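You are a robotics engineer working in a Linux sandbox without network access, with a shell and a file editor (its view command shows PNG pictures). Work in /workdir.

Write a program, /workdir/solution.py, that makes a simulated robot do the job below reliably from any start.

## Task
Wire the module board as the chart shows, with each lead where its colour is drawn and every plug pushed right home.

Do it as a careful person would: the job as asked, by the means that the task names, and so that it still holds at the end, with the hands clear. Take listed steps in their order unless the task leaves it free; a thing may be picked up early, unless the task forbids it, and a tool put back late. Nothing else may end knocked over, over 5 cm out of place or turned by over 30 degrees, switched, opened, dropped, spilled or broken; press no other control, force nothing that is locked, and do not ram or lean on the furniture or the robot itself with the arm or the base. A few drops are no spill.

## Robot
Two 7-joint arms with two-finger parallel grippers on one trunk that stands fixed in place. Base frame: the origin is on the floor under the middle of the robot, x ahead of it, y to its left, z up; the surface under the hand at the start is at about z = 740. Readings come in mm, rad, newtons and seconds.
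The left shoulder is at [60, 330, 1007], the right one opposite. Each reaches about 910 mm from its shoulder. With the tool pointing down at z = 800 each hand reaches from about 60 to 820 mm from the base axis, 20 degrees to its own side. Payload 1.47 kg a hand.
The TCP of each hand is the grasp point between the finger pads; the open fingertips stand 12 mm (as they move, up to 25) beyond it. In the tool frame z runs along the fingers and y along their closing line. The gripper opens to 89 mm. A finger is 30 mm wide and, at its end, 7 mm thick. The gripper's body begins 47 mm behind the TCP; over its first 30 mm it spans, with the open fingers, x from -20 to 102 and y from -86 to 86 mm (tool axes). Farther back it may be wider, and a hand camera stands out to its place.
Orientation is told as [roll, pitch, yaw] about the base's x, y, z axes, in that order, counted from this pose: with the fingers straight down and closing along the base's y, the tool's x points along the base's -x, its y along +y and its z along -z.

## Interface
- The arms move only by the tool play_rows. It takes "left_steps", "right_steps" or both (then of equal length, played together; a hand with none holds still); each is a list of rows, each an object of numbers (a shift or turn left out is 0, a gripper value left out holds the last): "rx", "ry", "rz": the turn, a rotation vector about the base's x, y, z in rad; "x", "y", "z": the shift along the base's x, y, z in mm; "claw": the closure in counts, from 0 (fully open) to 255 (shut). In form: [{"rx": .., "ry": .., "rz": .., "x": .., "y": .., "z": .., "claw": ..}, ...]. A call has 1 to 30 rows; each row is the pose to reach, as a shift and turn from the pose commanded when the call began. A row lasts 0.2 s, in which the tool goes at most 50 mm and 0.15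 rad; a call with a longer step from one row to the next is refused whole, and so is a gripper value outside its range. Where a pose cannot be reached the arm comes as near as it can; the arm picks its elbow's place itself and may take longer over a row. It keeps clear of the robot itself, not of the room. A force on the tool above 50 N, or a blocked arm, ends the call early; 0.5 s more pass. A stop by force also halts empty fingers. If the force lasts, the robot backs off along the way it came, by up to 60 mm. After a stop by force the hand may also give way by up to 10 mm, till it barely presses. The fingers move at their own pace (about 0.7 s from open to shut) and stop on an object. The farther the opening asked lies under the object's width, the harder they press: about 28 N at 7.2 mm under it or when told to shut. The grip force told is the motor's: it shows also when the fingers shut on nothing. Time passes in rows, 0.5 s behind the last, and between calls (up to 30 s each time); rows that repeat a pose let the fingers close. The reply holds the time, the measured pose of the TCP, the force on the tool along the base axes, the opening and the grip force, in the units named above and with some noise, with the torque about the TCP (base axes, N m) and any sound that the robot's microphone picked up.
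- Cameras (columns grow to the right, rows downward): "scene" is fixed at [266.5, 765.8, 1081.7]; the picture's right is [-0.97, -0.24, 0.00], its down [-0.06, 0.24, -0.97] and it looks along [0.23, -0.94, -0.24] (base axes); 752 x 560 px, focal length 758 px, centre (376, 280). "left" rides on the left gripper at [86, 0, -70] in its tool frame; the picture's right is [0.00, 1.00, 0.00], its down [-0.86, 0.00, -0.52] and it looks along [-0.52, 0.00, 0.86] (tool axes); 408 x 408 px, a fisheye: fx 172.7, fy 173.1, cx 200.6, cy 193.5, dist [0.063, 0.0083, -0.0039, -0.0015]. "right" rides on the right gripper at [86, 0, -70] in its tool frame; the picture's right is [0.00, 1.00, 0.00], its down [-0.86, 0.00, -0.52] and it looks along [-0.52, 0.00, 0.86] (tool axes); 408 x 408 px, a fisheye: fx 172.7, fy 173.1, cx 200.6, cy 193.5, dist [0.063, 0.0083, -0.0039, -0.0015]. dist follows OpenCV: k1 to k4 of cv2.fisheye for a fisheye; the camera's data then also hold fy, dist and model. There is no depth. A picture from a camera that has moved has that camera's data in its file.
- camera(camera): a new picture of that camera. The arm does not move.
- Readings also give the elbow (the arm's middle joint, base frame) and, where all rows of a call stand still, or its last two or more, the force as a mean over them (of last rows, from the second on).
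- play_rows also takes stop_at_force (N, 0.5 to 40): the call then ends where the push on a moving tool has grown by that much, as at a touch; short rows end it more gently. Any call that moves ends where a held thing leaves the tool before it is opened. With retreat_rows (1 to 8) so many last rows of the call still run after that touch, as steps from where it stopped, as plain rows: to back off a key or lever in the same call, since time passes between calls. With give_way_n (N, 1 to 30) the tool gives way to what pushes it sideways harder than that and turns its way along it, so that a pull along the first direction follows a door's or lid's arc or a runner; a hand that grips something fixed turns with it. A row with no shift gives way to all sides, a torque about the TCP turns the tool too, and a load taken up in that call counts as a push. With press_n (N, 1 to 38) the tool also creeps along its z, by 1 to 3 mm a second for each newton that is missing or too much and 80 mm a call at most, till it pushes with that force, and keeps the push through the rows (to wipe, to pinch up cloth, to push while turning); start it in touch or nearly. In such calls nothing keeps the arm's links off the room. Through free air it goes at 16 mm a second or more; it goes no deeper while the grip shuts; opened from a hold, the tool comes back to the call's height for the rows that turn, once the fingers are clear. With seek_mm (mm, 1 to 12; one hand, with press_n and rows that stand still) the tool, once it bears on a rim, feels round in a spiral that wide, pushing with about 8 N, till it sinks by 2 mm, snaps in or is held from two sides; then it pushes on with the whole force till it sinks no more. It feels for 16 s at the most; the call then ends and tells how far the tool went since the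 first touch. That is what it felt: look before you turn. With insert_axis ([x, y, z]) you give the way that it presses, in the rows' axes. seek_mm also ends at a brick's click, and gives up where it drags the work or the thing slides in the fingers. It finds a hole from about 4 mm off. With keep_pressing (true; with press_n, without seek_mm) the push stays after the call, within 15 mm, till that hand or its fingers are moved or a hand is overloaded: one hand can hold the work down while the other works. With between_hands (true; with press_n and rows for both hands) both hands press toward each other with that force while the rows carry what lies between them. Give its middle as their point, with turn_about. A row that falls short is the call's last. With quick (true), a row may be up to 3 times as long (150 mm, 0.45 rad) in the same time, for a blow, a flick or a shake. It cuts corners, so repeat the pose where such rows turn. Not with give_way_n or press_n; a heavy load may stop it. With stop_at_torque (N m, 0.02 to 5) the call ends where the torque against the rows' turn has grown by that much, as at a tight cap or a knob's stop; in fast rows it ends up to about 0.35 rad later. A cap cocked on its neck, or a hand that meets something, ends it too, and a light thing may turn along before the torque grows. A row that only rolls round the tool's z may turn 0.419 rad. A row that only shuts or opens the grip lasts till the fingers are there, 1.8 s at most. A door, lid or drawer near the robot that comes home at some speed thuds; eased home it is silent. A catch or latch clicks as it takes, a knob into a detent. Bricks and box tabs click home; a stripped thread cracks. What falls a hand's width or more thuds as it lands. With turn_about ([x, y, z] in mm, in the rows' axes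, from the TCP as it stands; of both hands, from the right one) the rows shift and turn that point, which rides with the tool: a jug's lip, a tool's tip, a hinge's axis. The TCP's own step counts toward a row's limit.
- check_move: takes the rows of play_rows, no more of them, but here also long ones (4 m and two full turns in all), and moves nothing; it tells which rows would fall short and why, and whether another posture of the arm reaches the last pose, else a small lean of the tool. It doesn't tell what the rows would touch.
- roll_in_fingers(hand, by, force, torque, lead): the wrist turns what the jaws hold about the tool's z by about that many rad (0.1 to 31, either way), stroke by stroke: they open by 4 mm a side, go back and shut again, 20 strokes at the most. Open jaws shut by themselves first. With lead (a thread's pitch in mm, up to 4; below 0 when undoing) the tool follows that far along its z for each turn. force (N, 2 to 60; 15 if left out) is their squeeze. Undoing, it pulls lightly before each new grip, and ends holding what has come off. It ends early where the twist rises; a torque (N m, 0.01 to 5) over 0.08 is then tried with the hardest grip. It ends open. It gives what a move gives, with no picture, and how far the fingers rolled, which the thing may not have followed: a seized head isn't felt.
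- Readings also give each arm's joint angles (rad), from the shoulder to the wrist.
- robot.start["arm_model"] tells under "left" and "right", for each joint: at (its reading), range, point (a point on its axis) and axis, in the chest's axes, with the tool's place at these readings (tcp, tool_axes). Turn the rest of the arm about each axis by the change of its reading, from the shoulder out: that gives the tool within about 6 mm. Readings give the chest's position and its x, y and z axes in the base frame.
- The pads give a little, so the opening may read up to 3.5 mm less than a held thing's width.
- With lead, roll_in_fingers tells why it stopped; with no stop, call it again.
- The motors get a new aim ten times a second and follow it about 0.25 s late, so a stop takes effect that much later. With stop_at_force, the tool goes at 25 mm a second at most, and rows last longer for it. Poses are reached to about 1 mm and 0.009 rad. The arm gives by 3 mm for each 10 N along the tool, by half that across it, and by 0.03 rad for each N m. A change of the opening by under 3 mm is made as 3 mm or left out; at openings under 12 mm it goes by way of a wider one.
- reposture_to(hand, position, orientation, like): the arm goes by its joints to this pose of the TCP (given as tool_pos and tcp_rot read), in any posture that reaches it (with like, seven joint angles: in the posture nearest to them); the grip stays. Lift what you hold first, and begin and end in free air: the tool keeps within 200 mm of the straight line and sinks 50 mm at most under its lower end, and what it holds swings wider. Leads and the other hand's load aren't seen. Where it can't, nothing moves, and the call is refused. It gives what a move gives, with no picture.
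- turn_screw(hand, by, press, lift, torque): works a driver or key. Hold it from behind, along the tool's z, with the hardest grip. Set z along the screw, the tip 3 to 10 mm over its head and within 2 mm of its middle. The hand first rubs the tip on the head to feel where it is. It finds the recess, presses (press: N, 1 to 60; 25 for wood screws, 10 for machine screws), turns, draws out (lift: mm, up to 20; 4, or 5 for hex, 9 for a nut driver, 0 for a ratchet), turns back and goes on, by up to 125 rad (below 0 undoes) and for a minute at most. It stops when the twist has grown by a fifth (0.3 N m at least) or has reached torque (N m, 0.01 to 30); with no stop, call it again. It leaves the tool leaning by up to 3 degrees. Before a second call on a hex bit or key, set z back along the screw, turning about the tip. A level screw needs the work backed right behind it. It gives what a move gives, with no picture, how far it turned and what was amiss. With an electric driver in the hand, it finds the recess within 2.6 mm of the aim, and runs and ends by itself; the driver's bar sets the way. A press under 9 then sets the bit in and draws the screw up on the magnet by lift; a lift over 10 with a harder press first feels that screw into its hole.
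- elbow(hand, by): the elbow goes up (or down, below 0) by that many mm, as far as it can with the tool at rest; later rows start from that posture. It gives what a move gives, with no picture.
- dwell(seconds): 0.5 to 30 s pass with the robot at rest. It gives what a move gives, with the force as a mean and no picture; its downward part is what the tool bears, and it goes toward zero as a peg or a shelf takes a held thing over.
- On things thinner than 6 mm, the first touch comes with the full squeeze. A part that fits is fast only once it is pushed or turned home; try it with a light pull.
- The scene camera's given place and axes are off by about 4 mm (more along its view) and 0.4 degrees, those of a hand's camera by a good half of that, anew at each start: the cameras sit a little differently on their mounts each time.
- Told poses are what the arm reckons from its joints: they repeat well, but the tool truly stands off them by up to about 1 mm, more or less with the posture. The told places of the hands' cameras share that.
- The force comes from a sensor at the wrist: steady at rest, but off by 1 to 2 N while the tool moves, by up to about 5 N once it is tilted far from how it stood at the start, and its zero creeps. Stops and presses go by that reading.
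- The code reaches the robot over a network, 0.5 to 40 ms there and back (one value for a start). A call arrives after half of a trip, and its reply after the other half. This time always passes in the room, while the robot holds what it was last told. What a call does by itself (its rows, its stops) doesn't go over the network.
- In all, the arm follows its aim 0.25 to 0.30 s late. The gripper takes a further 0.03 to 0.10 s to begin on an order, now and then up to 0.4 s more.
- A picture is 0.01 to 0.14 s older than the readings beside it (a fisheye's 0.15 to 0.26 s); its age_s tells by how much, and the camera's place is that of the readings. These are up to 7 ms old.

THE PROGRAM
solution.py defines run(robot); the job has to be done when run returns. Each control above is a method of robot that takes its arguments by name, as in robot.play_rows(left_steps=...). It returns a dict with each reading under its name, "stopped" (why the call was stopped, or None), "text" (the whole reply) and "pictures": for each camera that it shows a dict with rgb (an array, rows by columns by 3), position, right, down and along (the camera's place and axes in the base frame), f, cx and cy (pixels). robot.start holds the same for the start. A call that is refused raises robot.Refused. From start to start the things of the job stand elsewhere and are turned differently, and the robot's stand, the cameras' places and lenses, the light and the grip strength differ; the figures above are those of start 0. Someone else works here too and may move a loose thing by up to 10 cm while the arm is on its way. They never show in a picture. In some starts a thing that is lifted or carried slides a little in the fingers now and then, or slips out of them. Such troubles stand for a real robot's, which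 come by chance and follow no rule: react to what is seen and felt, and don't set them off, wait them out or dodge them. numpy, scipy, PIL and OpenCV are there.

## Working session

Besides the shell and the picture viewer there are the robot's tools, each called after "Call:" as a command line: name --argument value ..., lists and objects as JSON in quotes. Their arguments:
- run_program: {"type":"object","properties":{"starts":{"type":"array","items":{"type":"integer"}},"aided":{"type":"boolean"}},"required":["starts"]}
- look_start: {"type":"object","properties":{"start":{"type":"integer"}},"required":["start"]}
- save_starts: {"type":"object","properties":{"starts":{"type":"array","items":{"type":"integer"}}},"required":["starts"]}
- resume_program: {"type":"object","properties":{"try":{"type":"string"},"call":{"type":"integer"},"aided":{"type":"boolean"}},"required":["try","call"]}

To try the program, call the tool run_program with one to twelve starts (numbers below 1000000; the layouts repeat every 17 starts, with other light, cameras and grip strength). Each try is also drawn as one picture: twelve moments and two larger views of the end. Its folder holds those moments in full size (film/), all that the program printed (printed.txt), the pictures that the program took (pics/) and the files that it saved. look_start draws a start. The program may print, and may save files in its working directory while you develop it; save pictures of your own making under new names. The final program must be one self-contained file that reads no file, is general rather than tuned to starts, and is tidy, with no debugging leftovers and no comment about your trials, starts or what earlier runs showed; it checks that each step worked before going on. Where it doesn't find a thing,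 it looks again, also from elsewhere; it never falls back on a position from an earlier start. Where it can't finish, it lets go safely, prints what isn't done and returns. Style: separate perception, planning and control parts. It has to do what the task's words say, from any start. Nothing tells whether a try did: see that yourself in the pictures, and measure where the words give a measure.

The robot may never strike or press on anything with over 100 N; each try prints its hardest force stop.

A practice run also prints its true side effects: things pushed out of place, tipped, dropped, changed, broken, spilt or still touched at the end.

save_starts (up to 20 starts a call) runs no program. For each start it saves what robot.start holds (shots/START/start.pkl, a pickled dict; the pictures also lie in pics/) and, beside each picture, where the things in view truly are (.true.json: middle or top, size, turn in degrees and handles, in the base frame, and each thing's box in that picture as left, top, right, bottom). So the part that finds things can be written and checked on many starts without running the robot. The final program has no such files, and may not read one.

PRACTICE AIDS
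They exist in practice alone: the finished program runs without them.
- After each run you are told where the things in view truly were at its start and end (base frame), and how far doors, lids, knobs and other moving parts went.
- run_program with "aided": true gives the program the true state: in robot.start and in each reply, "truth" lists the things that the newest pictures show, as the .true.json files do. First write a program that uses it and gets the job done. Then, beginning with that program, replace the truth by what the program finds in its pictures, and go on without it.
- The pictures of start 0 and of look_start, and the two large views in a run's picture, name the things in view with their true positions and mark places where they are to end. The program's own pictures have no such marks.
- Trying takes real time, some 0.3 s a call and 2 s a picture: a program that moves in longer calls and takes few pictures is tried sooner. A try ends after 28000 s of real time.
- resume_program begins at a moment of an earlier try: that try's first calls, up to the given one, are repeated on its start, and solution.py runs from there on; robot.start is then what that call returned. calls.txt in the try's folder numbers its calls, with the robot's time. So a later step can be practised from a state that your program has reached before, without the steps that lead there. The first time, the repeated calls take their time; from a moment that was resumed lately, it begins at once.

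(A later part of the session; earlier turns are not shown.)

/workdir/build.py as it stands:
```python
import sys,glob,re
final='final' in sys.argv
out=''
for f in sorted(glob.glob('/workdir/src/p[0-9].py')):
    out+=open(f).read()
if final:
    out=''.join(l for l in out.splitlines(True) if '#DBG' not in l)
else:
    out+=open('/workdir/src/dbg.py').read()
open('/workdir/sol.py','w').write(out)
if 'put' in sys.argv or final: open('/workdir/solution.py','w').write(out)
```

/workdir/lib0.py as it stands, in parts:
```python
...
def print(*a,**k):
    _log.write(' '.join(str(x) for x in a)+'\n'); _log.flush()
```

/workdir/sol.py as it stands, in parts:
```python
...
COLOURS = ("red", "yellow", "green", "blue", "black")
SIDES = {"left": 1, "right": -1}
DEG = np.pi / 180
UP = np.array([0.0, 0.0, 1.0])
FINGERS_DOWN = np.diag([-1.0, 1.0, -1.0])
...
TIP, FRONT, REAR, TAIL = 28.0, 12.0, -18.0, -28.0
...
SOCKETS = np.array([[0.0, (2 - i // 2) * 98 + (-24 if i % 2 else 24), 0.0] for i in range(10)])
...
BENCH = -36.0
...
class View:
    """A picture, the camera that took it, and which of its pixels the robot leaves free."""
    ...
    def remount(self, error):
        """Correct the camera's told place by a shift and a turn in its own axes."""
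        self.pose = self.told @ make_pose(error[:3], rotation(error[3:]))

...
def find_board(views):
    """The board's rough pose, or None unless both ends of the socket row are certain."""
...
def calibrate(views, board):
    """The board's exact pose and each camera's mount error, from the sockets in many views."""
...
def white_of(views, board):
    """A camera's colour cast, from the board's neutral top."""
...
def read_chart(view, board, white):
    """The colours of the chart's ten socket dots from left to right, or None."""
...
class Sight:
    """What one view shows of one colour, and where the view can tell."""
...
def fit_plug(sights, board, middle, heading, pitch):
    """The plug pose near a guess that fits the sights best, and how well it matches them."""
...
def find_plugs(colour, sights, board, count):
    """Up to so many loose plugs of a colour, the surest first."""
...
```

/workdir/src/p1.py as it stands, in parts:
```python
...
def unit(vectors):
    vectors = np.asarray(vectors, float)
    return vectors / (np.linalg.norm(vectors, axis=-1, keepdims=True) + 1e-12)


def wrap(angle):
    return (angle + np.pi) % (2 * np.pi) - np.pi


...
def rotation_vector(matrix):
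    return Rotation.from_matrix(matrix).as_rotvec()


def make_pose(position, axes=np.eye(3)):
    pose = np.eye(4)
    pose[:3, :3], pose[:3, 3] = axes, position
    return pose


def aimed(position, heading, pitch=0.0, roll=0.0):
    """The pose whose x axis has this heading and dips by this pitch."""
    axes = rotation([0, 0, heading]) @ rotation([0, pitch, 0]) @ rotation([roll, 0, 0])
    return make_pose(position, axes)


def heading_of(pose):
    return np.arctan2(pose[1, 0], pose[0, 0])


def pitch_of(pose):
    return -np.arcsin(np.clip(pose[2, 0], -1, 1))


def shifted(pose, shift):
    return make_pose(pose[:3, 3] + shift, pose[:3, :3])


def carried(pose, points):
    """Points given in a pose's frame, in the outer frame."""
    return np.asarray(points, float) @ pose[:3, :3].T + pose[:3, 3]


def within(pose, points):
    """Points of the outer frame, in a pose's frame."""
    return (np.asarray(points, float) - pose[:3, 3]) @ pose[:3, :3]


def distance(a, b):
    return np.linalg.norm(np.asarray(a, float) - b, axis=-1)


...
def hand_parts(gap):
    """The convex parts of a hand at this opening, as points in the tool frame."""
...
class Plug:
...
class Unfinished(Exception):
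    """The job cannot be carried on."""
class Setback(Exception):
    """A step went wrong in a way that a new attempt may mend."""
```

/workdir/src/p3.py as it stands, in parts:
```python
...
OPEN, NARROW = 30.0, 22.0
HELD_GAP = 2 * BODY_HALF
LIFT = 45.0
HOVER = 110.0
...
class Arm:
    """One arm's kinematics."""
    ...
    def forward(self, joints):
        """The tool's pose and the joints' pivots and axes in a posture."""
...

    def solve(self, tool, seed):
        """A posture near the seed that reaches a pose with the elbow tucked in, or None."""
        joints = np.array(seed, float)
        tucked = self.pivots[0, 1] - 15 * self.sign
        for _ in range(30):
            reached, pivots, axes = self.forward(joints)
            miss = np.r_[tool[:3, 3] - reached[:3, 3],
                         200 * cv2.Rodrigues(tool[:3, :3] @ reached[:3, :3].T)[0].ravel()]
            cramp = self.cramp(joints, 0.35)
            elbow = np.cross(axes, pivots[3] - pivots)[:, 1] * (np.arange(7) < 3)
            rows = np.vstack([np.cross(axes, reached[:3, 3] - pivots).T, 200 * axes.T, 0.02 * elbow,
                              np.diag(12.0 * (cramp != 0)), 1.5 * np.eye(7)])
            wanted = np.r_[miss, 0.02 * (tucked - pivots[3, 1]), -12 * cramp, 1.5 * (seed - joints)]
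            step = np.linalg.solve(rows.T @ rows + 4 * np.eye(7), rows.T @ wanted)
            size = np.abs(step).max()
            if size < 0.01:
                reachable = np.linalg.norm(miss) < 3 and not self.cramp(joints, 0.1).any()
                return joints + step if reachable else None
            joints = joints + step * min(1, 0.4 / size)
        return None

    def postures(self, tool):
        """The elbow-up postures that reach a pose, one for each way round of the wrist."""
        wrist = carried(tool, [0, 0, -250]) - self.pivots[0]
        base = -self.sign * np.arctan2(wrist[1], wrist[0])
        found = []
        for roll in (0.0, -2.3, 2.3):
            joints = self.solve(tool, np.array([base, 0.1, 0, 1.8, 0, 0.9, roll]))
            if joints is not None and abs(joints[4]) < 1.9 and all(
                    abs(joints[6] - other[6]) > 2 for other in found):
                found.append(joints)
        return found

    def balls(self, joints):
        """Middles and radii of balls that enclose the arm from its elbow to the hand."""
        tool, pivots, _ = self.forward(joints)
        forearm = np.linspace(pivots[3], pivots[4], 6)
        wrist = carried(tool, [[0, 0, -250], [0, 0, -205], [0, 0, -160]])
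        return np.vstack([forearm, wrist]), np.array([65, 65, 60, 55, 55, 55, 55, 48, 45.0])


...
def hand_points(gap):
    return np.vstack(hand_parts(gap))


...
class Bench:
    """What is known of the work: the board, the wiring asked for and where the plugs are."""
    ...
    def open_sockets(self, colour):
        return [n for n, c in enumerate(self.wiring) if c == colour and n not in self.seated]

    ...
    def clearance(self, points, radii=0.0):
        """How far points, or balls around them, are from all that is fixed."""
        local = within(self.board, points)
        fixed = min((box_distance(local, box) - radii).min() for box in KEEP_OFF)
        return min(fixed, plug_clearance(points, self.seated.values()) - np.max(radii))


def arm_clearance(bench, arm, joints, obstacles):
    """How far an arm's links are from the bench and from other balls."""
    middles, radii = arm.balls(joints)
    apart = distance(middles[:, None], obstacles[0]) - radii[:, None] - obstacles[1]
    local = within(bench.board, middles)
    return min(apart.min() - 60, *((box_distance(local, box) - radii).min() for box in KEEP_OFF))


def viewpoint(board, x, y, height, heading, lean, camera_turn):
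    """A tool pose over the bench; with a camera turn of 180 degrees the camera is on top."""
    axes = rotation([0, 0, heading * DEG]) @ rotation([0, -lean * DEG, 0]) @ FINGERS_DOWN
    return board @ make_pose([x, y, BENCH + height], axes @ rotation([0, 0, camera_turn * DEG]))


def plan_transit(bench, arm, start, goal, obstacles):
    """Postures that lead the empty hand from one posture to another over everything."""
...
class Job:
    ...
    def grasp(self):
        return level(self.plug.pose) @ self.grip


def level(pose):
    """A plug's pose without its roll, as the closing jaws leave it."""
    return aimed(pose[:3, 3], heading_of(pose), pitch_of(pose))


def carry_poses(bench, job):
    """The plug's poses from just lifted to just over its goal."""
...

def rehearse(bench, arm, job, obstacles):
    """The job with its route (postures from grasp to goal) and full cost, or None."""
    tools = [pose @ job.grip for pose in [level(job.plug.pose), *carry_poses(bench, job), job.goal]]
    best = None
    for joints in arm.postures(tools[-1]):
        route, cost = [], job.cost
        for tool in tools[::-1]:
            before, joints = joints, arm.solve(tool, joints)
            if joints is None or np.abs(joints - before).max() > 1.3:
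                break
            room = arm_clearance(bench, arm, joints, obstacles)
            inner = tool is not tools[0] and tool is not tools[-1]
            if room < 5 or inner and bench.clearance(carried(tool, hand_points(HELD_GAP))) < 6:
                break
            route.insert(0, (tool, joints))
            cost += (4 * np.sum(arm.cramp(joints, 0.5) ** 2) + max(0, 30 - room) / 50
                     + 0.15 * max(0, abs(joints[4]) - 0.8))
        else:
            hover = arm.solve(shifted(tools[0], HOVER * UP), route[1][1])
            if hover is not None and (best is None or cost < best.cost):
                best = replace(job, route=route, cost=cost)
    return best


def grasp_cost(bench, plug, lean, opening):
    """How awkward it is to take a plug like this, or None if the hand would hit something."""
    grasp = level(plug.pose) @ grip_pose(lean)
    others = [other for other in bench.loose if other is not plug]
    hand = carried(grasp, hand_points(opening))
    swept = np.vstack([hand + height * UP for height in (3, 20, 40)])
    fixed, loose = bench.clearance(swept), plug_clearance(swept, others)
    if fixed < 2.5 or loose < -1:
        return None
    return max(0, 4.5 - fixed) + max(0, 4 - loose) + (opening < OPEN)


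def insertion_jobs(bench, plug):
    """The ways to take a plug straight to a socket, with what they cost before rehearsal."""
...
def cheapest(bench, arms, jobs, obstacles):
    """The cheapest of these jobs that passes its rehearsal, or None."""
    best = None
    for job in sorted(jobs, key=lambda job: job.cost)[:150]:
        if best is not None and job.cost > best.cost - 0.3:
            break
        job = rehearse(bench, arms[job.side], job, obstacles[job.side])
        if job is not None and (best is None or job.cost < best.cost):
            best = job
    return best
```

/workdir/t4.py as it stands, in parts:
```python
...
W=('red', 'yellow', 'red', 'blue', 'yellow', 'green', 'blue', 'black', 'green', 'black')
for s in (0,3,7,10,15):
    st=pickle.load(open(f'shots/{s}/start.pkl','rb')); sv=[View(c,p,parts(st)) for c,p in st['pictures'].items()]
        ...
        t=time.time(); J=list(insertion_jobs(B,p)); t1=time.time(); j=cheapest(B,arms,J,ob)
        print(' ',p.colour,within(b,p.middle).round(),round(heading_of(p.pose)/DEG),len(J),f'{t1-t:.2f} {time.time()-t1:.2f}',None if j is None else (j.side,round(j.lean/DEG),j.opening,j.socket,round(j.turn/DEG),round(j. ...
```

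View /workdir/runs/009_start0/film.png

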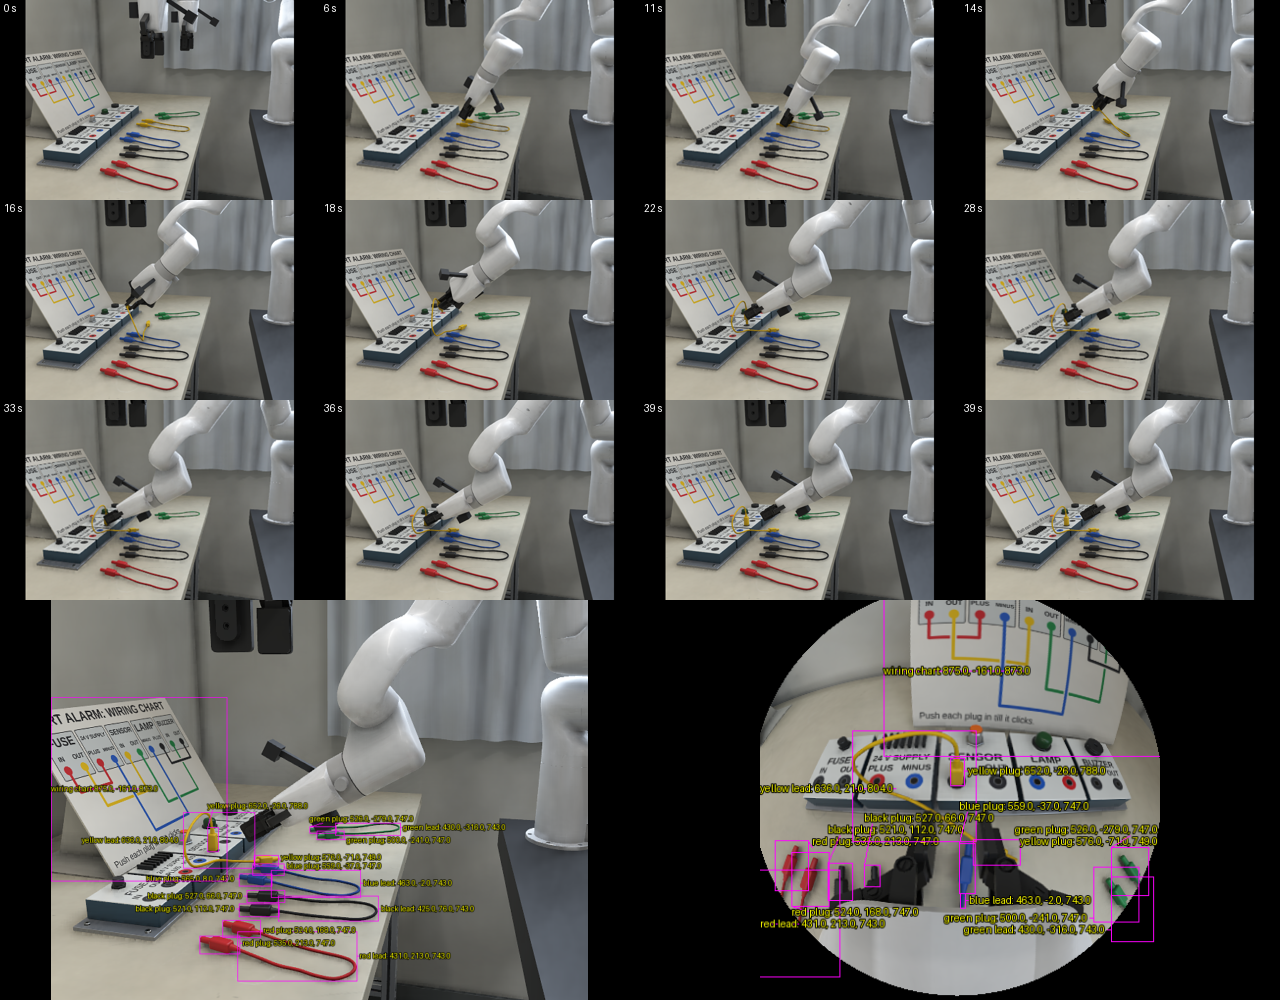

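```bash
cd /workdir && python3 - <<'EOF'
s=open('src/p3.py').read()
a=s.index('    def solve(self, tool, seed):'); b=s.index('    def balls(self')
s=s[:a]+'''    def solve(self, tool, seed):
        """A posture near the seed that reaches a pose with the elbow up and in, or None."""
        joints = np.array(seed, float)
        for _ in range(30):
            reached, pivots, axes = self.forward(joints)
            miss = np.r_[tool[:3, 3] - reached[:3, 3],
                         200 * cv2.Rodrigues(tool[:3, :3] @ reached[:3, :3].T)[0].ravel()]
            cramp = self.cramp(joints, 0.35)
            outboard = max(0, self.sign * (pivots[3, 1] - pivots[0, 1]) - 20)
            elbow = self.sign * np.cross(axes, pivots[3] - pivots)[:, 1] * (np.arange(7) < 3)
            rows = np.vstack([np.cross(axes, reached[:3, 3] - pivots).T, 200 * axes.T,
                              0.05 * elbow * (outboard > 0), 2.5 * np.eye(7)[2],
                              np.diag(12.0 * (cramp != 0)), 1.5 * np.eye(7)])
            wanted = np.r_[miss, -0.05 * outboard, -2.5 * joints[2], -12 * cramp, 1.5 * (seed - joints)]
            step = np.linalg.solve(rows.T @ rows + 4 * np.eye(7), rows.T @ wanted)
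            size = np.abs(step).max()
            if size < 0.02:
                reachable = np.linalg.norm(miss) < 6 and not self.cramp(joints, 0.1).any()
                return joints + step if reachable else None
            joints = joints + step * min(1, 0.4 / size)
        return None

    def postures(self, tool):
        """The elbow-up postures that reach a pose, one for each way round of the wrist."""
        wrist = carried(tool, [0, 0, -250]) - self.pivots[0]
        base = -self.sign * np.arctan2(wrist[1], wrist[0])
        found = []
        for twist in (0.0, -2.0, 2.0):
            seed = np.array([base, 0.3, 0, 2.0, twist, 0.5, 0])
            reached, _, axes = self.forward(seed)
            roll = rotation_vector(tool[:3, :3] @ reached[:3, :3].T) @ axes[6]
            for roll in [roll] + [roll - 2 * np.pi * np.sign(roll)] * int(abs(roll) > 2.3):
                joints = self.solve(tool, np.r_[seed[:6], np.clip(roll, -2.7, 2.7)])
                if joints is not None and all(np.abs(joints - other).max() > 1 for other in found):
                    found.append(joints)
        return found

'''+s[b:]
a=s.index('def rehearse('); b=s.index('def grasp_cost')
s=s[:a]+'''def rehearse(bench, arm, job, obstacles):
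    """The job with its route (tool poses and postures from grasp to goal) and full cost, or None."""
    tools = [pose @ job.grip for pose in [level(job.plug.pose), *carry_poses(bench, job), job.goal]]
    if min(bench.clearance(carried(tool, hand_points(HELD_GAP))) for tool in tools[1:-1]) < 6:
        return None
    best = None
    for joints in arm.postures(tools[-1]):
        route, strain = [], []
        for tool in tools[::-1]:
            before, joints = joints, arm.solve(tool, joints)
            if joints is None or np.abs(joints - before).max() > 1.3:
                break
            room = arm_clearance(bench, arm, joints, obstacles)
            if room < 5:
                break
            route.insert(0, (tool, joints))
            strain.append(8 * np.sum(arm.cramp(joints, 0.6) ** 2) + max(0, 40 - room) / 15
                          + 0.5 * joints[2] ** 2 + np.abs(joints - before).max() ** 2)
        else:
            cost = job.cost + np.mean(strain) + (strain[0] + strain[-1]) / 2
            hover = arm.solve(shifted(tools[0], HOVER * UP), route[1][1])
            if hover is not None and (best is None or cost < best.cost):
                best = replace(job, route=route, cost=cost)
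    return best


'''+s[b:]
s=s.replace("job.cost > best.cost - 0.3","job.cost > best.cost - 0.8").replace("[:150]","[:100]")
open('src/p3.py','w').write(s)
EOF
python3 build.py; sed -i 's/for s in (0,3,7,10,15)/for s in (0,3,15)/; s/round(j.cost,2)/round(float(j.cost),2)/' t4.py; python3 t4.py | sed 's/array//g'
```

```text
0 [652.32 -59.13 776.  ] [([-0.03, -0.77, -0.  ,  2.52,  0.01,  1.05, -0.04])]
  red [-117.  272.  -29.] -13 320 0.10 0.42 ('left', 30, 30.0, 0, 223, 5.2, ([ 0.14,  0.37,  0.02,  2.18, -2.71, -0.07, -0.5 ]), ([ 0.61,  0.57, -0.08,  2.  , -1.66,  0.83,  2.48]))
  red [-128.  227.  -29.] -13 320 0.10 0.03 ('left', 30, 30.0, 0, -167, 4.02, ([ 0.72,  0.4 , -0.26,  2.17,  2.71, -0.08,  0.7 ]), ([ 0.58,  0.74, -0.08,  2.27,  0.54, -0.9 , -0.03]))
  yellow [-93. -79. -29.] -8 320 0.10 0.04 ('right', 30, 30.0, 4, 188, 4.62, ([ 0.83,  0.61, -0.21,  1.92,  2.33, -0.36,  1.55]), ([ 0.91,  0.87, -0.15,  1.93,  1.  , -0.74, -0.26]))
  yellow [ -99. -125.  -29.] -8 320 0.10 0.11 ('right', 30, 30.0, 4, -187, 4.19, ([ 0.3 ,  0.35, -0.06,  2.3 , -1.58,  0.17, -1.22]), ([ 0.95,  1.04, -0.11,  1.49,  1.63, -0.84, -0.74]))
  green [-152. -182.  -29.] 34 288 0.10 0.12 ('right', 30, 30.0, 8, 116, 3.83, ([ 0.26,  0.22, -0.01,  2.48,  1.87,  0.18,  0.97]), ([ 0.44,  0.5 , -0.05,  2.11, -1.85,  0.78,  2.56]))
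  green [-126. -220.  -29.] 34 288 0.10 0.50 ('right', 22, 30.0, 8, -214, 5.8, ([-0.14,  0.47, -0.01,  2.08, -2.43, -0.4 , -1.38]), ([ 0.36,  0.83, -0.05,  2.32,  0.3 , -1.18,  0.04]))
  black [-131.  171.  -29.] 7 320 0.10 0.25 ('left', 30, 30.0, 7, 173, 6.37, ([ 1.28,  0.69, -0.83,  1.95, -2.72, -0.31,  0.42]), ([ 0.98,  0.98, -0.16,  1.31, -1.44,  0.65,  2.08]))
  black [-125.  125.  -29.] 7 320 0.10 0.34 ('right', 30, 30.0, 7, -217, 6.65, ([ 0.8 ,  0.56, -0.08,  1.99, -1.04,  0.29, -1.56]), ([ 0.79,  0.94, -0.11,  1.72,  1.6 , -0.88, -0.57]))
  blue [-87.  67. -29.] -7 320 0.10 0.05 ('left', 30, 30.0, 3, 187, 3.41, ([ 0.65,  0.53, -0.12,  2.06, -1.13,  0.18, -1.61]), ([ 0.94,  0.9 , -0.14,  1.84,  1.1 , -0.73, -0.35]))
  blue [-93.  22. -29.] -7 320 0.10 0.05 ('right', 30, 30.0, 3, -173, 3.3, ([ 0.65,  0.49, -0.09,  2.09, -1.12,  0.32, -1.4 ]), ([ 1.48,  1.13, -0.78,  1.87,  1.07, -0.31,  0.14]))
3 [602.13  96.94 776.  ] [([-0.03, -0.77, -0.  ,  2.52,  0.01,  1.04, -0.04])]
  red [-139.  237.  -29.] -21 320 0.09 1.17 ('left', 22, 30.0, 2, 171, 6.51, ([-0.22,  0.26, -0.15,  2.48, -1.9 , -0.3 , -1.91]), ([-0.08,  0.81, -0.01,  2.41, -0.6 , -1.26, -0.04]))
  red [-155.  194.  -29.] -21 320 0.09 0.37 ('left', 30, 30.0, 0, -144, 4.95, ([-0.67,  0.16,  0.78,  2.56,  2.56,  0.05,  0.31]), ([ 0.37,  0.66, -0.08,  2.52,  0.53, -1.06,  0.07]))
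  yellow [-157.  -67.  -29.] 15 320 0.10 0.12 ('left', 30, 30.0, 4, 180, 5.15, ([ 0.82,  0.32, -0.04,  2.32, -1.14,  0.48, -1.06]), ([ 1.69,  1.25, -1.01,  1.96,  2.27, -0.15, -0.75]))
  yellow [-145. -111.  -29.] 15 320 0.10 0.04 ('left', 30, 30.0, 4, -195, 4.67, ([ 1.1 ,  0.77, -0.07,  1.66,  2.41, -0.72,  1.88]), ([ 0.77,  0.71, -0.09,  2.34,  0.7 , -0.94, -0.01]))
  green [-104. -209.  -29.] 16 320 0.10 0.03 ('right', 30, 30.0, 8, 164, 3.91, ([ 0.98,  0.43, -0.38,  2.17,  2.71, -0.09,  0.81]), ([ 0.89,  0.76, -0.12,  2.22,  0.87, -0.87, -0.09]))
  green [ -92. -253.  -29.] 16 320 0.09 0.11 ('right', 30, 30.0, 8, -166, 4.55, ([ 0.46,  0.36, -0.15,  2.21, -2.71, -0.06, -0.38]), ([ 0.34,  0.7 ,  0.03,  2.39, -0.15, -0.99, -0.01]))
  black [-88. 142. -29.] -32 288 0.10 0.57 ('left', 22, 30.0, 7, 197, 7.12, ([-0.07,  0.43,  0.05,  2.12, -2.53, -0.33, -1.13]), ([ 0.9 ,  0.9 , -0.09,  2.09,  0.6 , -1.02, -0.03]))
  black [-112.  103.  -29.] -32 288 0.10 0.05 ('left', 30, 30.0, 7, -148, 5.39, ([ 0.45,  0.23, -0.06,  2.45,  2.09,  0.11,  0.91]), ([ 0.77,  0.58, -0.03,  1.98, -1.98,  0.69,  2.53]))
  blue [-118.   47.  -29.] -11 320 0.10 0.37 ('left', 30, 30.0, 6, 191, 5.08, ([ 0.27,  0.27,  0.04,  2.39, -2.12,  0.08, -0.93]), ([ 1.76,  1.29, -1.08,  1.85,  2.61, -0.03, -1.2 ]))
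  blue [-127.    2.  -29.] -11 320 0.10 0.03 ('left', 30, 30.0, 3, -169, 3.83, ([ 1.28,  0.46, -0.56,  2.21,  2.58, -0.11,  1.18]), ([ 0.62,  0.68, -0.08,  2.45,  0.53, -1.01,  0.04]))
15 [ 599.6  -100.26  776.  ] [([-0.03, -0.77, -0.  ,  2.52,  0.01,  1.05, -0.04])]
  red [-102.  273.  -29.] -16 320 0.10 0.15 ('left', 30, 30.0, 0, 165, 4.6, ([ 0.31,  0.32, -0.04,  2.26, -2.71, -0.04, -0.43]), ([ 0.17,  0.68,  0.05,  2.43, -0.32, -1.01, -0.03]))
  red [-115.  228.  -29.] -16 320 0.10 0.10 ('left', 30, 30.0, 0, -135, 4.1, ([ 0.38,  0.33,  0.26,  2.62,  0.72, -0.38,  2.73]), ([ 0.74,  0.53, -0.08,  2.07, -1.58,  0.9 ,  2.51]))
  yellow [-87. -57. -29.] 5 320 0.10 0.04 ('right', 30, 30.0, 4, 174, 4.21, ([ 1.05,  0.46, -0.49,  2.18,  2.62, -0.11,  1.07]), ([ 0.91,  0.76, -0.12,  2.21,  0.9 , -0.87, -0.1 ]))
  yellow [ -83. -103.  -29.] 5 320 0.11 0.49 ('right', 30, 30.0, 4, -186, 5.17, ([ 0.1 ,  0.29,  0.06,  2.36, -2.13,  0.06, -0.96]), ([ 1.8 ,  1.3 , -1.15,  2.  ,  2.71,  0.1 , -1.27]))
  green [ -78. -201.  -29.] -22 320 0.10 0.36 ('right', 22, 30.0, 8, 171, 5.3, ([ 0.36,  0.44, -0.05,  2.12,  2.46, -0.36,  1.32]), ([ 1.65,  1.47, -1.05,  2.1 ,  2.3 , -0.13, -0.51]))
  green [ -94. -243.  -29.] -22 320 0.10 0.10 ('right', 30, 30.0, 8, -129, 4.0, ([-0.11,  0.2 ,  0.02,  2.49, -1.96,  0.16, -0.93]), ([ 0.18,  0.31, -0.23,  2.43,  2.36,  0.76, -2.75]))
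  black [-145.  123.  -29.] 32 288 0.10 0.04 ('right', 30, 30.0, 7, 147, 5.25, ([ 1.05,  0.51, -0.2 ,  1.99,  2.7 , -0.17,  0.76]), ([ 0.46,  0.66, -0.06,  2.53,  0.4 , -1.07,  0.06]))
  black [-116.   95.  -29.] 30 288 0.10 0.85 ('right', 30, 22.0, 7, -226, 8.4, ([ 1.06,  0.45, -0.5 ,  2.41, -0.65, -0.24, -2.34]), ([ 1.72,  1.32, -1.16,  2.17,  2.71,  0.12, -1.18]))
  blue [-92.  27. -29.] 1 320 0.11 0.04 ('right', 30, 30.0, 6, 178, 3.73, ([ 1.04,  0.57, -0.23,  2.03,  2.22, -0.33,  1.7 ]), ([ 0.63,  0.68, -0.08,  2.45,  0.56, -1.01,  0.04]))
  blue [-106.  -20.  -29.] -5 320 0.11 0.24 ('right', 30, 30.0, 3, -176, 4.29, ([ 0.52,  0.28, -0.07,  2.4 , -1.55,  0.24, -1.1 ]), ([ 1.75,  1.27, -1.08,  1.83,  2.67, -0.06, -1.27]))
```

```bash
cd /workdir && sed -i 's/+ 0.5 \* joints\[2\] \*\* 2/+ 1.2 * joints[2] ** 2/' src/p3.py && cat > src/p4.py <<'EOF'


# ======================================================================================
# Control
# ======================================================================================

def floats(values):
    return [float(value) for value in values]


class Rig:
    """The robot's moves and readings in terms of poses."""

    def __init__(self, robot):
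        self.robot = robot
        self.state = robot.start
        self.arms = {side: Arm(robot.start, side) for side in SIDES}

    def tool(self, side):
        axes = Rotation.from_euler("xyz", self.state[side + "_tcp_rot"]).as_matrix() @ FINGERS_DOWN
        return make_pose(self.state[side + "_tool_pos"], axes)

    def joints(self, side):
        return np.array(self.state[side + "_joint angles"])

    def gap(self, side):
        return self.state[side + "_finger_gap"]

    def force(self, side):
        return np.array(self.state.get(side + "_mean force", self.state[side + "_wrist_force"]))

    def balls(self, side):
        """Balls that enclose an arm and its hand as they stand."""
        middles, radii = self.arms[side].balls(self.joints(side))
        hand = carried(self.tool(side), [[0, 0, -100], [0, 0, -30], [90, 0, -80]])
        return np.vstack([middles, hand]), np.r_[radii, 60, 65, 25]

    def obstacles(self):
        """For each arm, the balls of the other one."""
        return {"left": self.balls("right"), "right": self.balls("left")}

    def outline(self):
        """The robot's hands and forearms as convex sets of points."""
        ball = unit([p for p in itertools.product((-1, 0, 1), repeat=3) if any(p)])
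        parts = []
        for side, arm in self.arms.items():
            parts += [carried(self.tool(side), part) for part in hand_parts(round(self.gap(side)))]
            balls = [middle + radius * ball for middle, radius in zip(*arm.balls(self.joints(side)))]
            parts += [np.vstack(pair) for pair in zip(balls, balls[1:])]
        return parts

    def picture(self, camera):
        """A picture of the robot at rest, and the robot's outline at that time."""
        if camera in SIDES:
            self.state = self.robot.dwell(seconds=0.5)
        reply = self.robot.camera(camera=camera)
        note_picture(self, camera, reply)  #DBG
        return View(camera, reply["pictures"][camera], self.outline())

    def play(self, side, rows, **options):
        """Play rows on one hand; tells whether they ran to their end."""
        self.state = self.robot.play_rows(**{side + "_steps": rows}, **options)
        note_move(self, side, "rows%d" % len(rows), options)  #DBG
        return not self.state["stopped"]

    def slide(self, side, goal, step=25.0, **options):
        """Move the tool straight to a pose; tells whether it got there."""
        now = self.tool(side)
        move = np.r_[goal[:3, 3] - now[:3, 3], rotation_vector(goal[:3, :3] @ now[:3, :3].T)]
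        count = int(min(28, max(np.linalg.norm(move[:3]) / step, np.linalg.norm(move[3:]) / 0.1))) + 1
        rows = [dict(zip(("x", "y", "z", "rx", "ry", "rz"), floats(move * k / count)))
                for k in range(1, count + 1)]
        return self.play(side, rows, **options) and distance(self.tool(side)[:3, 3], goal[:3, 3]) < 5

    def set_gap(self, side, gap):
        claw = int(np.clip(255 * (1 - gap / 89), 0, 255))
        self.play(side, [{"claw": claw}] * 2)

    def press(self, side, force, **options):
        """Push straight down with a force; tells whether a click was heard."""
        self.play(side, [{}] * 7, press_n=force, insert_axis=[0, 0, -1], **options)
        return "snap" in self.state["text"] or "click" in self.state["text"]

    def swing(self, side, joints, tool=None):
        """Go by the joints to a posture, in short legs; tells whether the arm got there."""
        arm, start = self.arms[side], self.joints(side)
        legs = int(np.max(np.abs(joints - start) / [0.9, 0.9, 0.9, 0.9, 1.6, 1.2, 1.6])) + 1
        for k, posture in enumerate(np.linspace(start, joints, legs + 1)[1:], 1):
            goal = tool if k == legs and tool is not None else arm.forward(posture)[0]
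            angles = Rotation.from_matrix(goal[:3, :3] @ FINGERS_DOWN).as_euler("xyz")
            try:
                self.state = self.robot.reposture_to(hand=side, position=floats(goal[:3, 3]),
                                                     orientation=floats(angles), like=floats(posture))
            except self.robot.Refused as refusal:
                log("REFUSED", side, refusal, posture.round(2))  #DBG
                return False
            note_move(self, side, "swing", posture.round(2))  #DBG
            if self.state["stopped"]:
                return False
        return True
EOF
cat > src/p5.py <<'EOF'


# ======================================================================================
# The job
# ======================================================================================

# Places for the cameras' calibration: x, y toward the hand's own side, height over the bench,
# heading toward its own side, lean, and turn of the camera about the fingers.
CALIBRATION_SPOTS = ((-70, 130, 150, -10, 10, 0), (-110, 60, 170, -20, 15, 90),
                     (-190, 90, 220, -15, 52, 180), (-70, 130, 130, -25, 50, 180),
                     (-150, -20, 190, -10, 45, 180), (-60, 0, 190, -10, 10, 0))


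class Wiring:
    """Looks, plans and acts until the board is wired."""

    def __init__(self, robot):
        self.rig = Rig(robot)
        self.bench = None
        self.mounts, self.whites = {}, {}
        self.parked = set()

    # ---- Getting about ---------------------------------------------------------------

    def move_to(self, side, tool, joints=None):
        """Take the empty hand to a pose; tells whether it got there."""
        rig, arm = self.rig, self.rig.arms[side]
        start, obstacles = rig.joints(side), rig.obstacles()[side]
        goals = [joints]
        if joints is None:
            goals = [goal for goal in [arm.solve(tool, start), *arm.postures(tool)] if goal is not None
                     and arm_clearance(self.bench, arm, goal, obstacles) > 5]
            goals.sort(key=lambda goal: np.abs(goal - start).max() + 2 * goal[2] ** 2)
        self.parked.discard(side)
        for goal in goals:
            path = plan_transit(self.bench, arm, rig.joints(side), goal, obstacles)
            if path and all(rig.swing(side, posture, tool if posture is goal else None)
                            for posture in path):
                return True
        log("NO WAY", side, tool[:3, 3].round(), len(goals))  #DBG
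        return False

    def park(self, side):
        if side not in self.parked and self.move_to(side, park_pose(side)):
            self.parked.add(side)

    def take_turn(self, side):
        """Get the other arm out of this one's way."""
        self.park("left" if side == "right" else "right")

    # ---- Looking ---------------------------------------------------------------------

    def look(self, camera):
        view = self.rig.picture(camera)
        view.remount(self.mounts.get(camera, np.zeros(6)))
        return view

    def sights(self, views, colour):
        seated = [plug for plug in self.bench.seated.values() if plug.colour == colour]
        return [Sight(view, colour, self.whites[view.camera], self.bench.board, seated)
                for view in views if view.camera in self.whites]

    def get_bearings(self):
        """Find the board, calibrate the cameras on it and read the chart."""
        rig = self.rig
        for side in SIDES:
            rig.set_gap(side, OPEN)
        views = [self.look(camera) for camera in (*SIDES, "scene")]
        board = find_board(views)
        if board is None:
            raise Unfinished("the module board was not found")
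        self.bench = Bench(board)
        for side, sign in SIDES.items():
            self.take_turn(side)
            for x, y, height, heading, lean, turn in CALIBRATION_SPOTS[:4]:
                spot = viewpoint(board, x, sign * y, height, sign * heading, lean, sign * turn)
                if self.move_to(side, spot):
                    views.append(self.look(side))
        board, self.mounts, useful, error = calibrate(views, board)
        for camera in useful:
            self.whites[camera] = white_of([view for view in views if view.camera == camera], board)
        readings = Counter(read_chart(view, board, self.whites[view.camera])
                           for view in views if view.camera in self.whites)
        log("BOARD", board[:3, 3].round(2), round(heading_of(board) / DEG, 2), dict(useful), error, readings.values())  #DBG
        log("MOUNTS", {k: np.r_[v[:3], v[3:] / DEG].round(2) for k, v in self.mounts.items()})  #DBG
        note_state(self)  #DBG
        del readings[None]
        if not readings:
            raise Unfinished("the chart could not be read")
        self.bench = Bench(board, readings.most_common(1)[0][0])
        return views

    def survey(self, views):
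        """Find the loose plugs in these views."""
        bench = self.bench
        bench.loose = [plug for colour in COLOURS if bench.open_sockets(colour) for plug in find_plugs(
            colour, self.sights(views, colour), bench.board, len(bench.open_sockets(colour)))]
        note_plugs("SURVEY", bench, bench.loose)  #DBG

    def look_over(self, side, y):
        """Views of the bench around a place along the board."""
        views = []
        for spot in ((-250, y, 140, 0, 28, 180), (-90, y, 190, 0, 10, 0)):
            if self.move_to(side, viewpoint(self.bench.board, *spot)):
                views.append(self.look(side))
        return views + [self.look("scene")]

    # ---- One plug --------------------------------------------------------------------

    def choose(self):
        bench, rig = self.bench, self.rig
        begun = {plug.colour for plug in bench.seated.values()}
        plugs = [plug for plug in bench.loose if plug.colour in begun] or bench.loose
        obstacles = {side: park_balls(rig.arms["left" if side == "right" else "right"]) for side in SIDES}
        jobs = [job for plug in plugs for job in insertion_jobs(bench, plug)]
        return cheapest(bench, rig.arms, jobs, obstacles)

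    def close_in(self, job, views):
        """Bring the hand over the plug, and measure the plug anew on the way."""
        rig, side, arm = self.rig, job.side, self.rig.arms[job.side]
        self.take_turn(side)
        plug, close = job.plug, []
        for height in (HOVER, LIFT):
            tool = shifted(level(plug.pose) @ job.grip, height * UP)
            joints = arm.solve(tool, job.route[1][1])
            if joints is None or not self.move_to(side, tool, joints):
                raise Setback("no way to the plug")
            close.append(self.look(side))
            pose, match = fit_plug(self.sights(close + views, plug.colour), self.bench.board,
                                   plug.middle, heading_of(plug.pose), pitch_of(plug.pose))
            plug.pose, plug.match = pose, match
            note_plugs("CLOSE", self.bench, [plug])  #DBG
            if match < 0.55:
                raise Setback("the plug is not where it was")
        return job

    def take(self, job):
        rig, side = self.rig, job.side
        rig.set_gap(side, job.opening)
        rig.slide(side, shifted(job.grasp, 20 * UP))
        if not rig.slide(side, job.grasp, step=6, stop_at_force=6):
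            log("TOUCHED", (rig.tool(side)[:3, 3] - job.grasp[:3, 3]).round(1))  #DBG
        rig.set_gap(side, 0)
        if not HELD_GAP - 2 < rig.gap(side) < HELD_GAP + 1.5:
            rig.set_gap(side, OPEN)
            rig.slide(side, shifted(rig.tool(side), LIFT * UP))
            raise Setback("the plug is not between the fingers")
        return np.linalg.inv(level(job.plug.pose)) @ rig.tool(side)

    def carry(self, job, grip):
        rig, side = self.rig, job.side
        rig.slide(side, job.route[1][0], step=15)
        for tool, joints in job.route[2:-1]:
            if not rig.swing(side, joints, tool):
                raise Setback("the arm was held up")
            if rig.gap(side) < HELD_GAP - 3:
                raise Setback("the plug slipped out of the fingers")

    def insert(self, job, grip):
        rig, side = self.rig, job.side
        home = job.goal @ job.grip
        rig.slide(side, shifted(home, (TIP - FRONT + 8) * UP))
        self.look(side), self.look("scene")  #DBG
        note_hold(self, job)  #DBG
        rig.slide(side, shifted(home, 7 * UP), step=4, stop_at_force=8)
        short = rig.tool(side)[2, 3] - home[2, 3]
        log("ENTER", round(short, 1))  #DBG
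        clicked = rig.press(side, 22, **({"seek_mm": 6} if short > 11 else {}))
        if not clicked:
            clicked = rig.press(side, 28)
        log("PRESSED", clicked, (rig.tool(side)[:3, 3] - home[:3, 3]).round(1))  #DBG
        rig.set_gap(side, OPEN)
        rig.slide(side, rig.tool(side) @ make_pose([0, 0, -75]))
        if clicked:
            self.bench.seated[job.socket] = Plug(job.plug.colour, job.goal)

    def run(self):
        views = self.get_bearings()
        side, y = "right", 0
        for _ in range(16):
            if len(self.bench.seated) == len(SOCKETS):
                return
            views = self.look_over(side, y)
            self.survey(views)
            job = self.choose()
            if job is None:
                log("NO JOB")  #DBG
                return
            note_job(self, job)  #DBG
            try:
                self.close_in(job, views)
                grip = self.take(job)
                self.carry(job, grip)
                self.insert(job, grip)
            except Setback as setback:
                log("SETBACK", setback)  #DBG
                self.rig.set_gap(job.side, OPEN)
            side, y = job.side, 0.6 * SOCKETS[job.socket, 1]


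def run(robot):
    try:
        Wiring(robot).run()
    except Unfinished as reason:
        print("Not finished:", reason)
EOF
cat >> src/p3.py <<'EOF'


def park_pose(side):
    return viewpoint(np.eye(4), 400, SIDES[side] * 340, 1100 - BENCH, 0, 20, 180)


@lru_cache(maxsize=None)
def park_balls(arm):
    return arm.balls(arm.postures(park_pose(arm.side))[0])
EOF
cat > src/dbg.py <<'EOF'


# ---------------- debugging (stripped from the final program) ----------------
import pickle, time, traceback
np.set_printoptions(precision=2, suppress=True, linewidth=250)
_LOG = []
_G = dict(n=0, calls=0, truth={}, t0=time.time())
def log(*a):
    if not _LOG: _LOG.append(open('log.txt', 'w'))
    _LOG[0].write(' '.join(str(x) for x in a).replace('array', '').replace('np.float64','') + '\n'); _LOG[0].flush()
def _truth(reply):
    T = reply.get('truth')
    if T is None: return None
    if isinstance(T, dict): T = T.get('things', T)
    return [t for t in T if t['name'].endswith('plug')]
def note_move(rig, side, what, extra):
    r = rig.state
    lines = [l for l in r['text'].split('\n') if l and not l.startswith(('left_', 'right_', 'chest', 'time')) and 'joints allow' not in l]
    log(f"   t={r['time']:.1f} {side[0]} {what}", np.array(r[side + '_tool_pos']), 'F', rig.force(side), 'gap', r[side + '_finger_gap'], 'q', rig.joints(side),
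        'dq%.2f' % np.abs(rig.joints(side) - extra).max() if what == 'swing' else extra or '', 'el', np.array(r[side + '_elbow']).round(), '|'.join(lines)[:260])
def note_picture(rig, camera, reply):
    _G['n'] += 1
    p = dict(reply['pictures'][camera]); p['rgb'] = cv2.imencode('.png', np.asarray(p['rgb']))[1]
    T = _truth(reply)
    if T is not None: _G['truth'] = T
    st = {k: v for k, v in rig.state.items() if k not in ('pictures', 'truth', 'arm_model')}
    pickle.dump((camera, p, st, T), open('v%03d.pkl' % _G['n'], 'wb'))
    log('  PIC', _G['n'], camera)
def note_state(w):
    pickle.dump((w.bench.board, w.mounts, w.whites, {k: v for k, v in w.rig.robot.start.items() if k != 'pictures'}), open('state.pkl', 'wb'))
def note_plugs(tag, bench, plugs):
    for p in plugs:
        T = [t for t in _G['truth'] if t['name'] == p.colour + ' plug']
        e = ''
        if T:
            q = min(T, key=lambda t: distance(t['centre'], p.middle)); e = 'err %s tilt %s' % ((p.middle - q['centre']).round(1), q.get('tilt'))
        log(tag, p.colour, within(bench.board, p.middle).round(), 'h%.0f p%.0f m%.2f' % (heading_of(p.pose) / DEG, pitch_of(p.pose) / DEG, p.match), e)
def note_job(w, j):
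    log('JOB t=%.0f real=%.0f' % (w.rig.state['time'], time.time() - _G['t0']), j.plug.colour, within(w.bench.board, j.plug.middle).round(), 'h%.0f' % (heading_of(j.plug.pose) / DEG), j.side, 'lean%.0f' % (j.lean / DEG), 'open', j.opening, '->', j.socket,
        'face%.0f' % (wrap(heading_of(j.route[-2][0] @ np.linalg.inv(j.grip) @ aimed([0,0,0],0,-np.pi/2)) - np.pi) / DEG) if j.socket is not None else within(w.bench.board, j.goal[:3, 3]).round(), 'turn%.0f' % (j.turn / DEG), 'cost%.1f' % j.cost)
def note_hold(w, j):
    T = [t for t in _G['truth'] if t['name'] == j.plug.colour + ' plug']
    if T:
        want = (w.rig.tool(j.side) @ np.linalg.inv(j.grip))[:3, 3]
        q = min(T, key=lambda t: distance(t['centre'], want))
        log('HOLD true-expected', (q['centre'] - want).round(1), 'tilt', q.get('tilt'), 'others', [(within(w.bench.board, t['centre']).round(), t.get('tilt')) for t in T if t is not q])
_run = run
def run(robot):
    try:
        _run(robot)
    except Exception:
        log(traceback.format_exc()); print('CRASH', traceback.format_exc()[-300:])
    log('END real=%.0f' % (time.time() - _G['t0']))
EOF
python3 build.py put
```

```text
(no output)
```

Call:
run_program --starts '[0]' --aided true

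```text
start 0: the program ran to its end; ended at 548 s after 441 calls; force stops 0; side effects: none; picture: runs/010_start0/film.png
truly, at the start (base frame, mm): red lead middle [431.0, 213.0, 743.0]; red plug middle [535.0, 213.0, 747.0], turned -103.0 degrees; red plug middle [524.0, 168.0, 747.0], turned -103.0 degrees; yellow lead middle [456.0, -147.0, 743.0]; yellow plug middle [559.0, -138.0, 747.0], turned -98.0 degrees; yellow plug middle [553.0, -184.0, 747.0], turned -98.0 degrees; green lead middle [430.0, -316.0, 743.0]; green plug middle [500.0, -241.0, 747.0], turned -56.0 degrees; green plug middle [526.0, -279.0, 747.0], turned -56.0 degrees; black lead middle [425.0, 76.0, 743.0]; black plug middle [521.0, 112.0, 747.0], turned -83.0 degrees; black plug middle [527.0, 66.0, 747.0], turned -83.0 degrees; blue lead middle [463.0, -2.0, 743.0]; blue plug middle [565.0, 8.0, 747.0], turned -97.0 degrees; blue plug middle [559.0, -37.0, 747.0], turned -97.0 degrees
truly, at the end (base frame, mm): red lead middle [431.0, 213.0, 743.0]; red plug middle [535.0, 213.0, 747.0], turned -103.0 degrees; red plug middle [524.0, 168.0, 747.0], turned -103.0 degrees; yellow lead middle [456.0, -147.0, 743.0]; yellow plug middle [559.0, -138.0, 747.0], turned -98.0 degrees; yellow plug middle [553.0, -184.0, 747.0], turned -98.0 degrees; green lead middle [430.0, -316.0, 743.0]; green plug middle [500.0, -241.0, 747.0], turned -56.0 degrees; green plug middle [526.0, -279.0, 747.0], turned -56.0 degrees; black lead middle [425.0, 76.0, 743.0]; black plug middle [521.0, 112.0, 747.0], turned -83.0 degrees; black plug middle [527.0, 66.0, 747.0], turned -83.0 degrees; blue lead middle [674.0, 63.0, 806.0]; blue plug middle [578.0, 23.0, 755.0], turned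 133.0 degrees; blue plug middle [652.0, 24.0, 788.0], turned 105.0 degrees; wiring chart middle [875.0, -161.0, 873.0], turned -92.0 degrees
```

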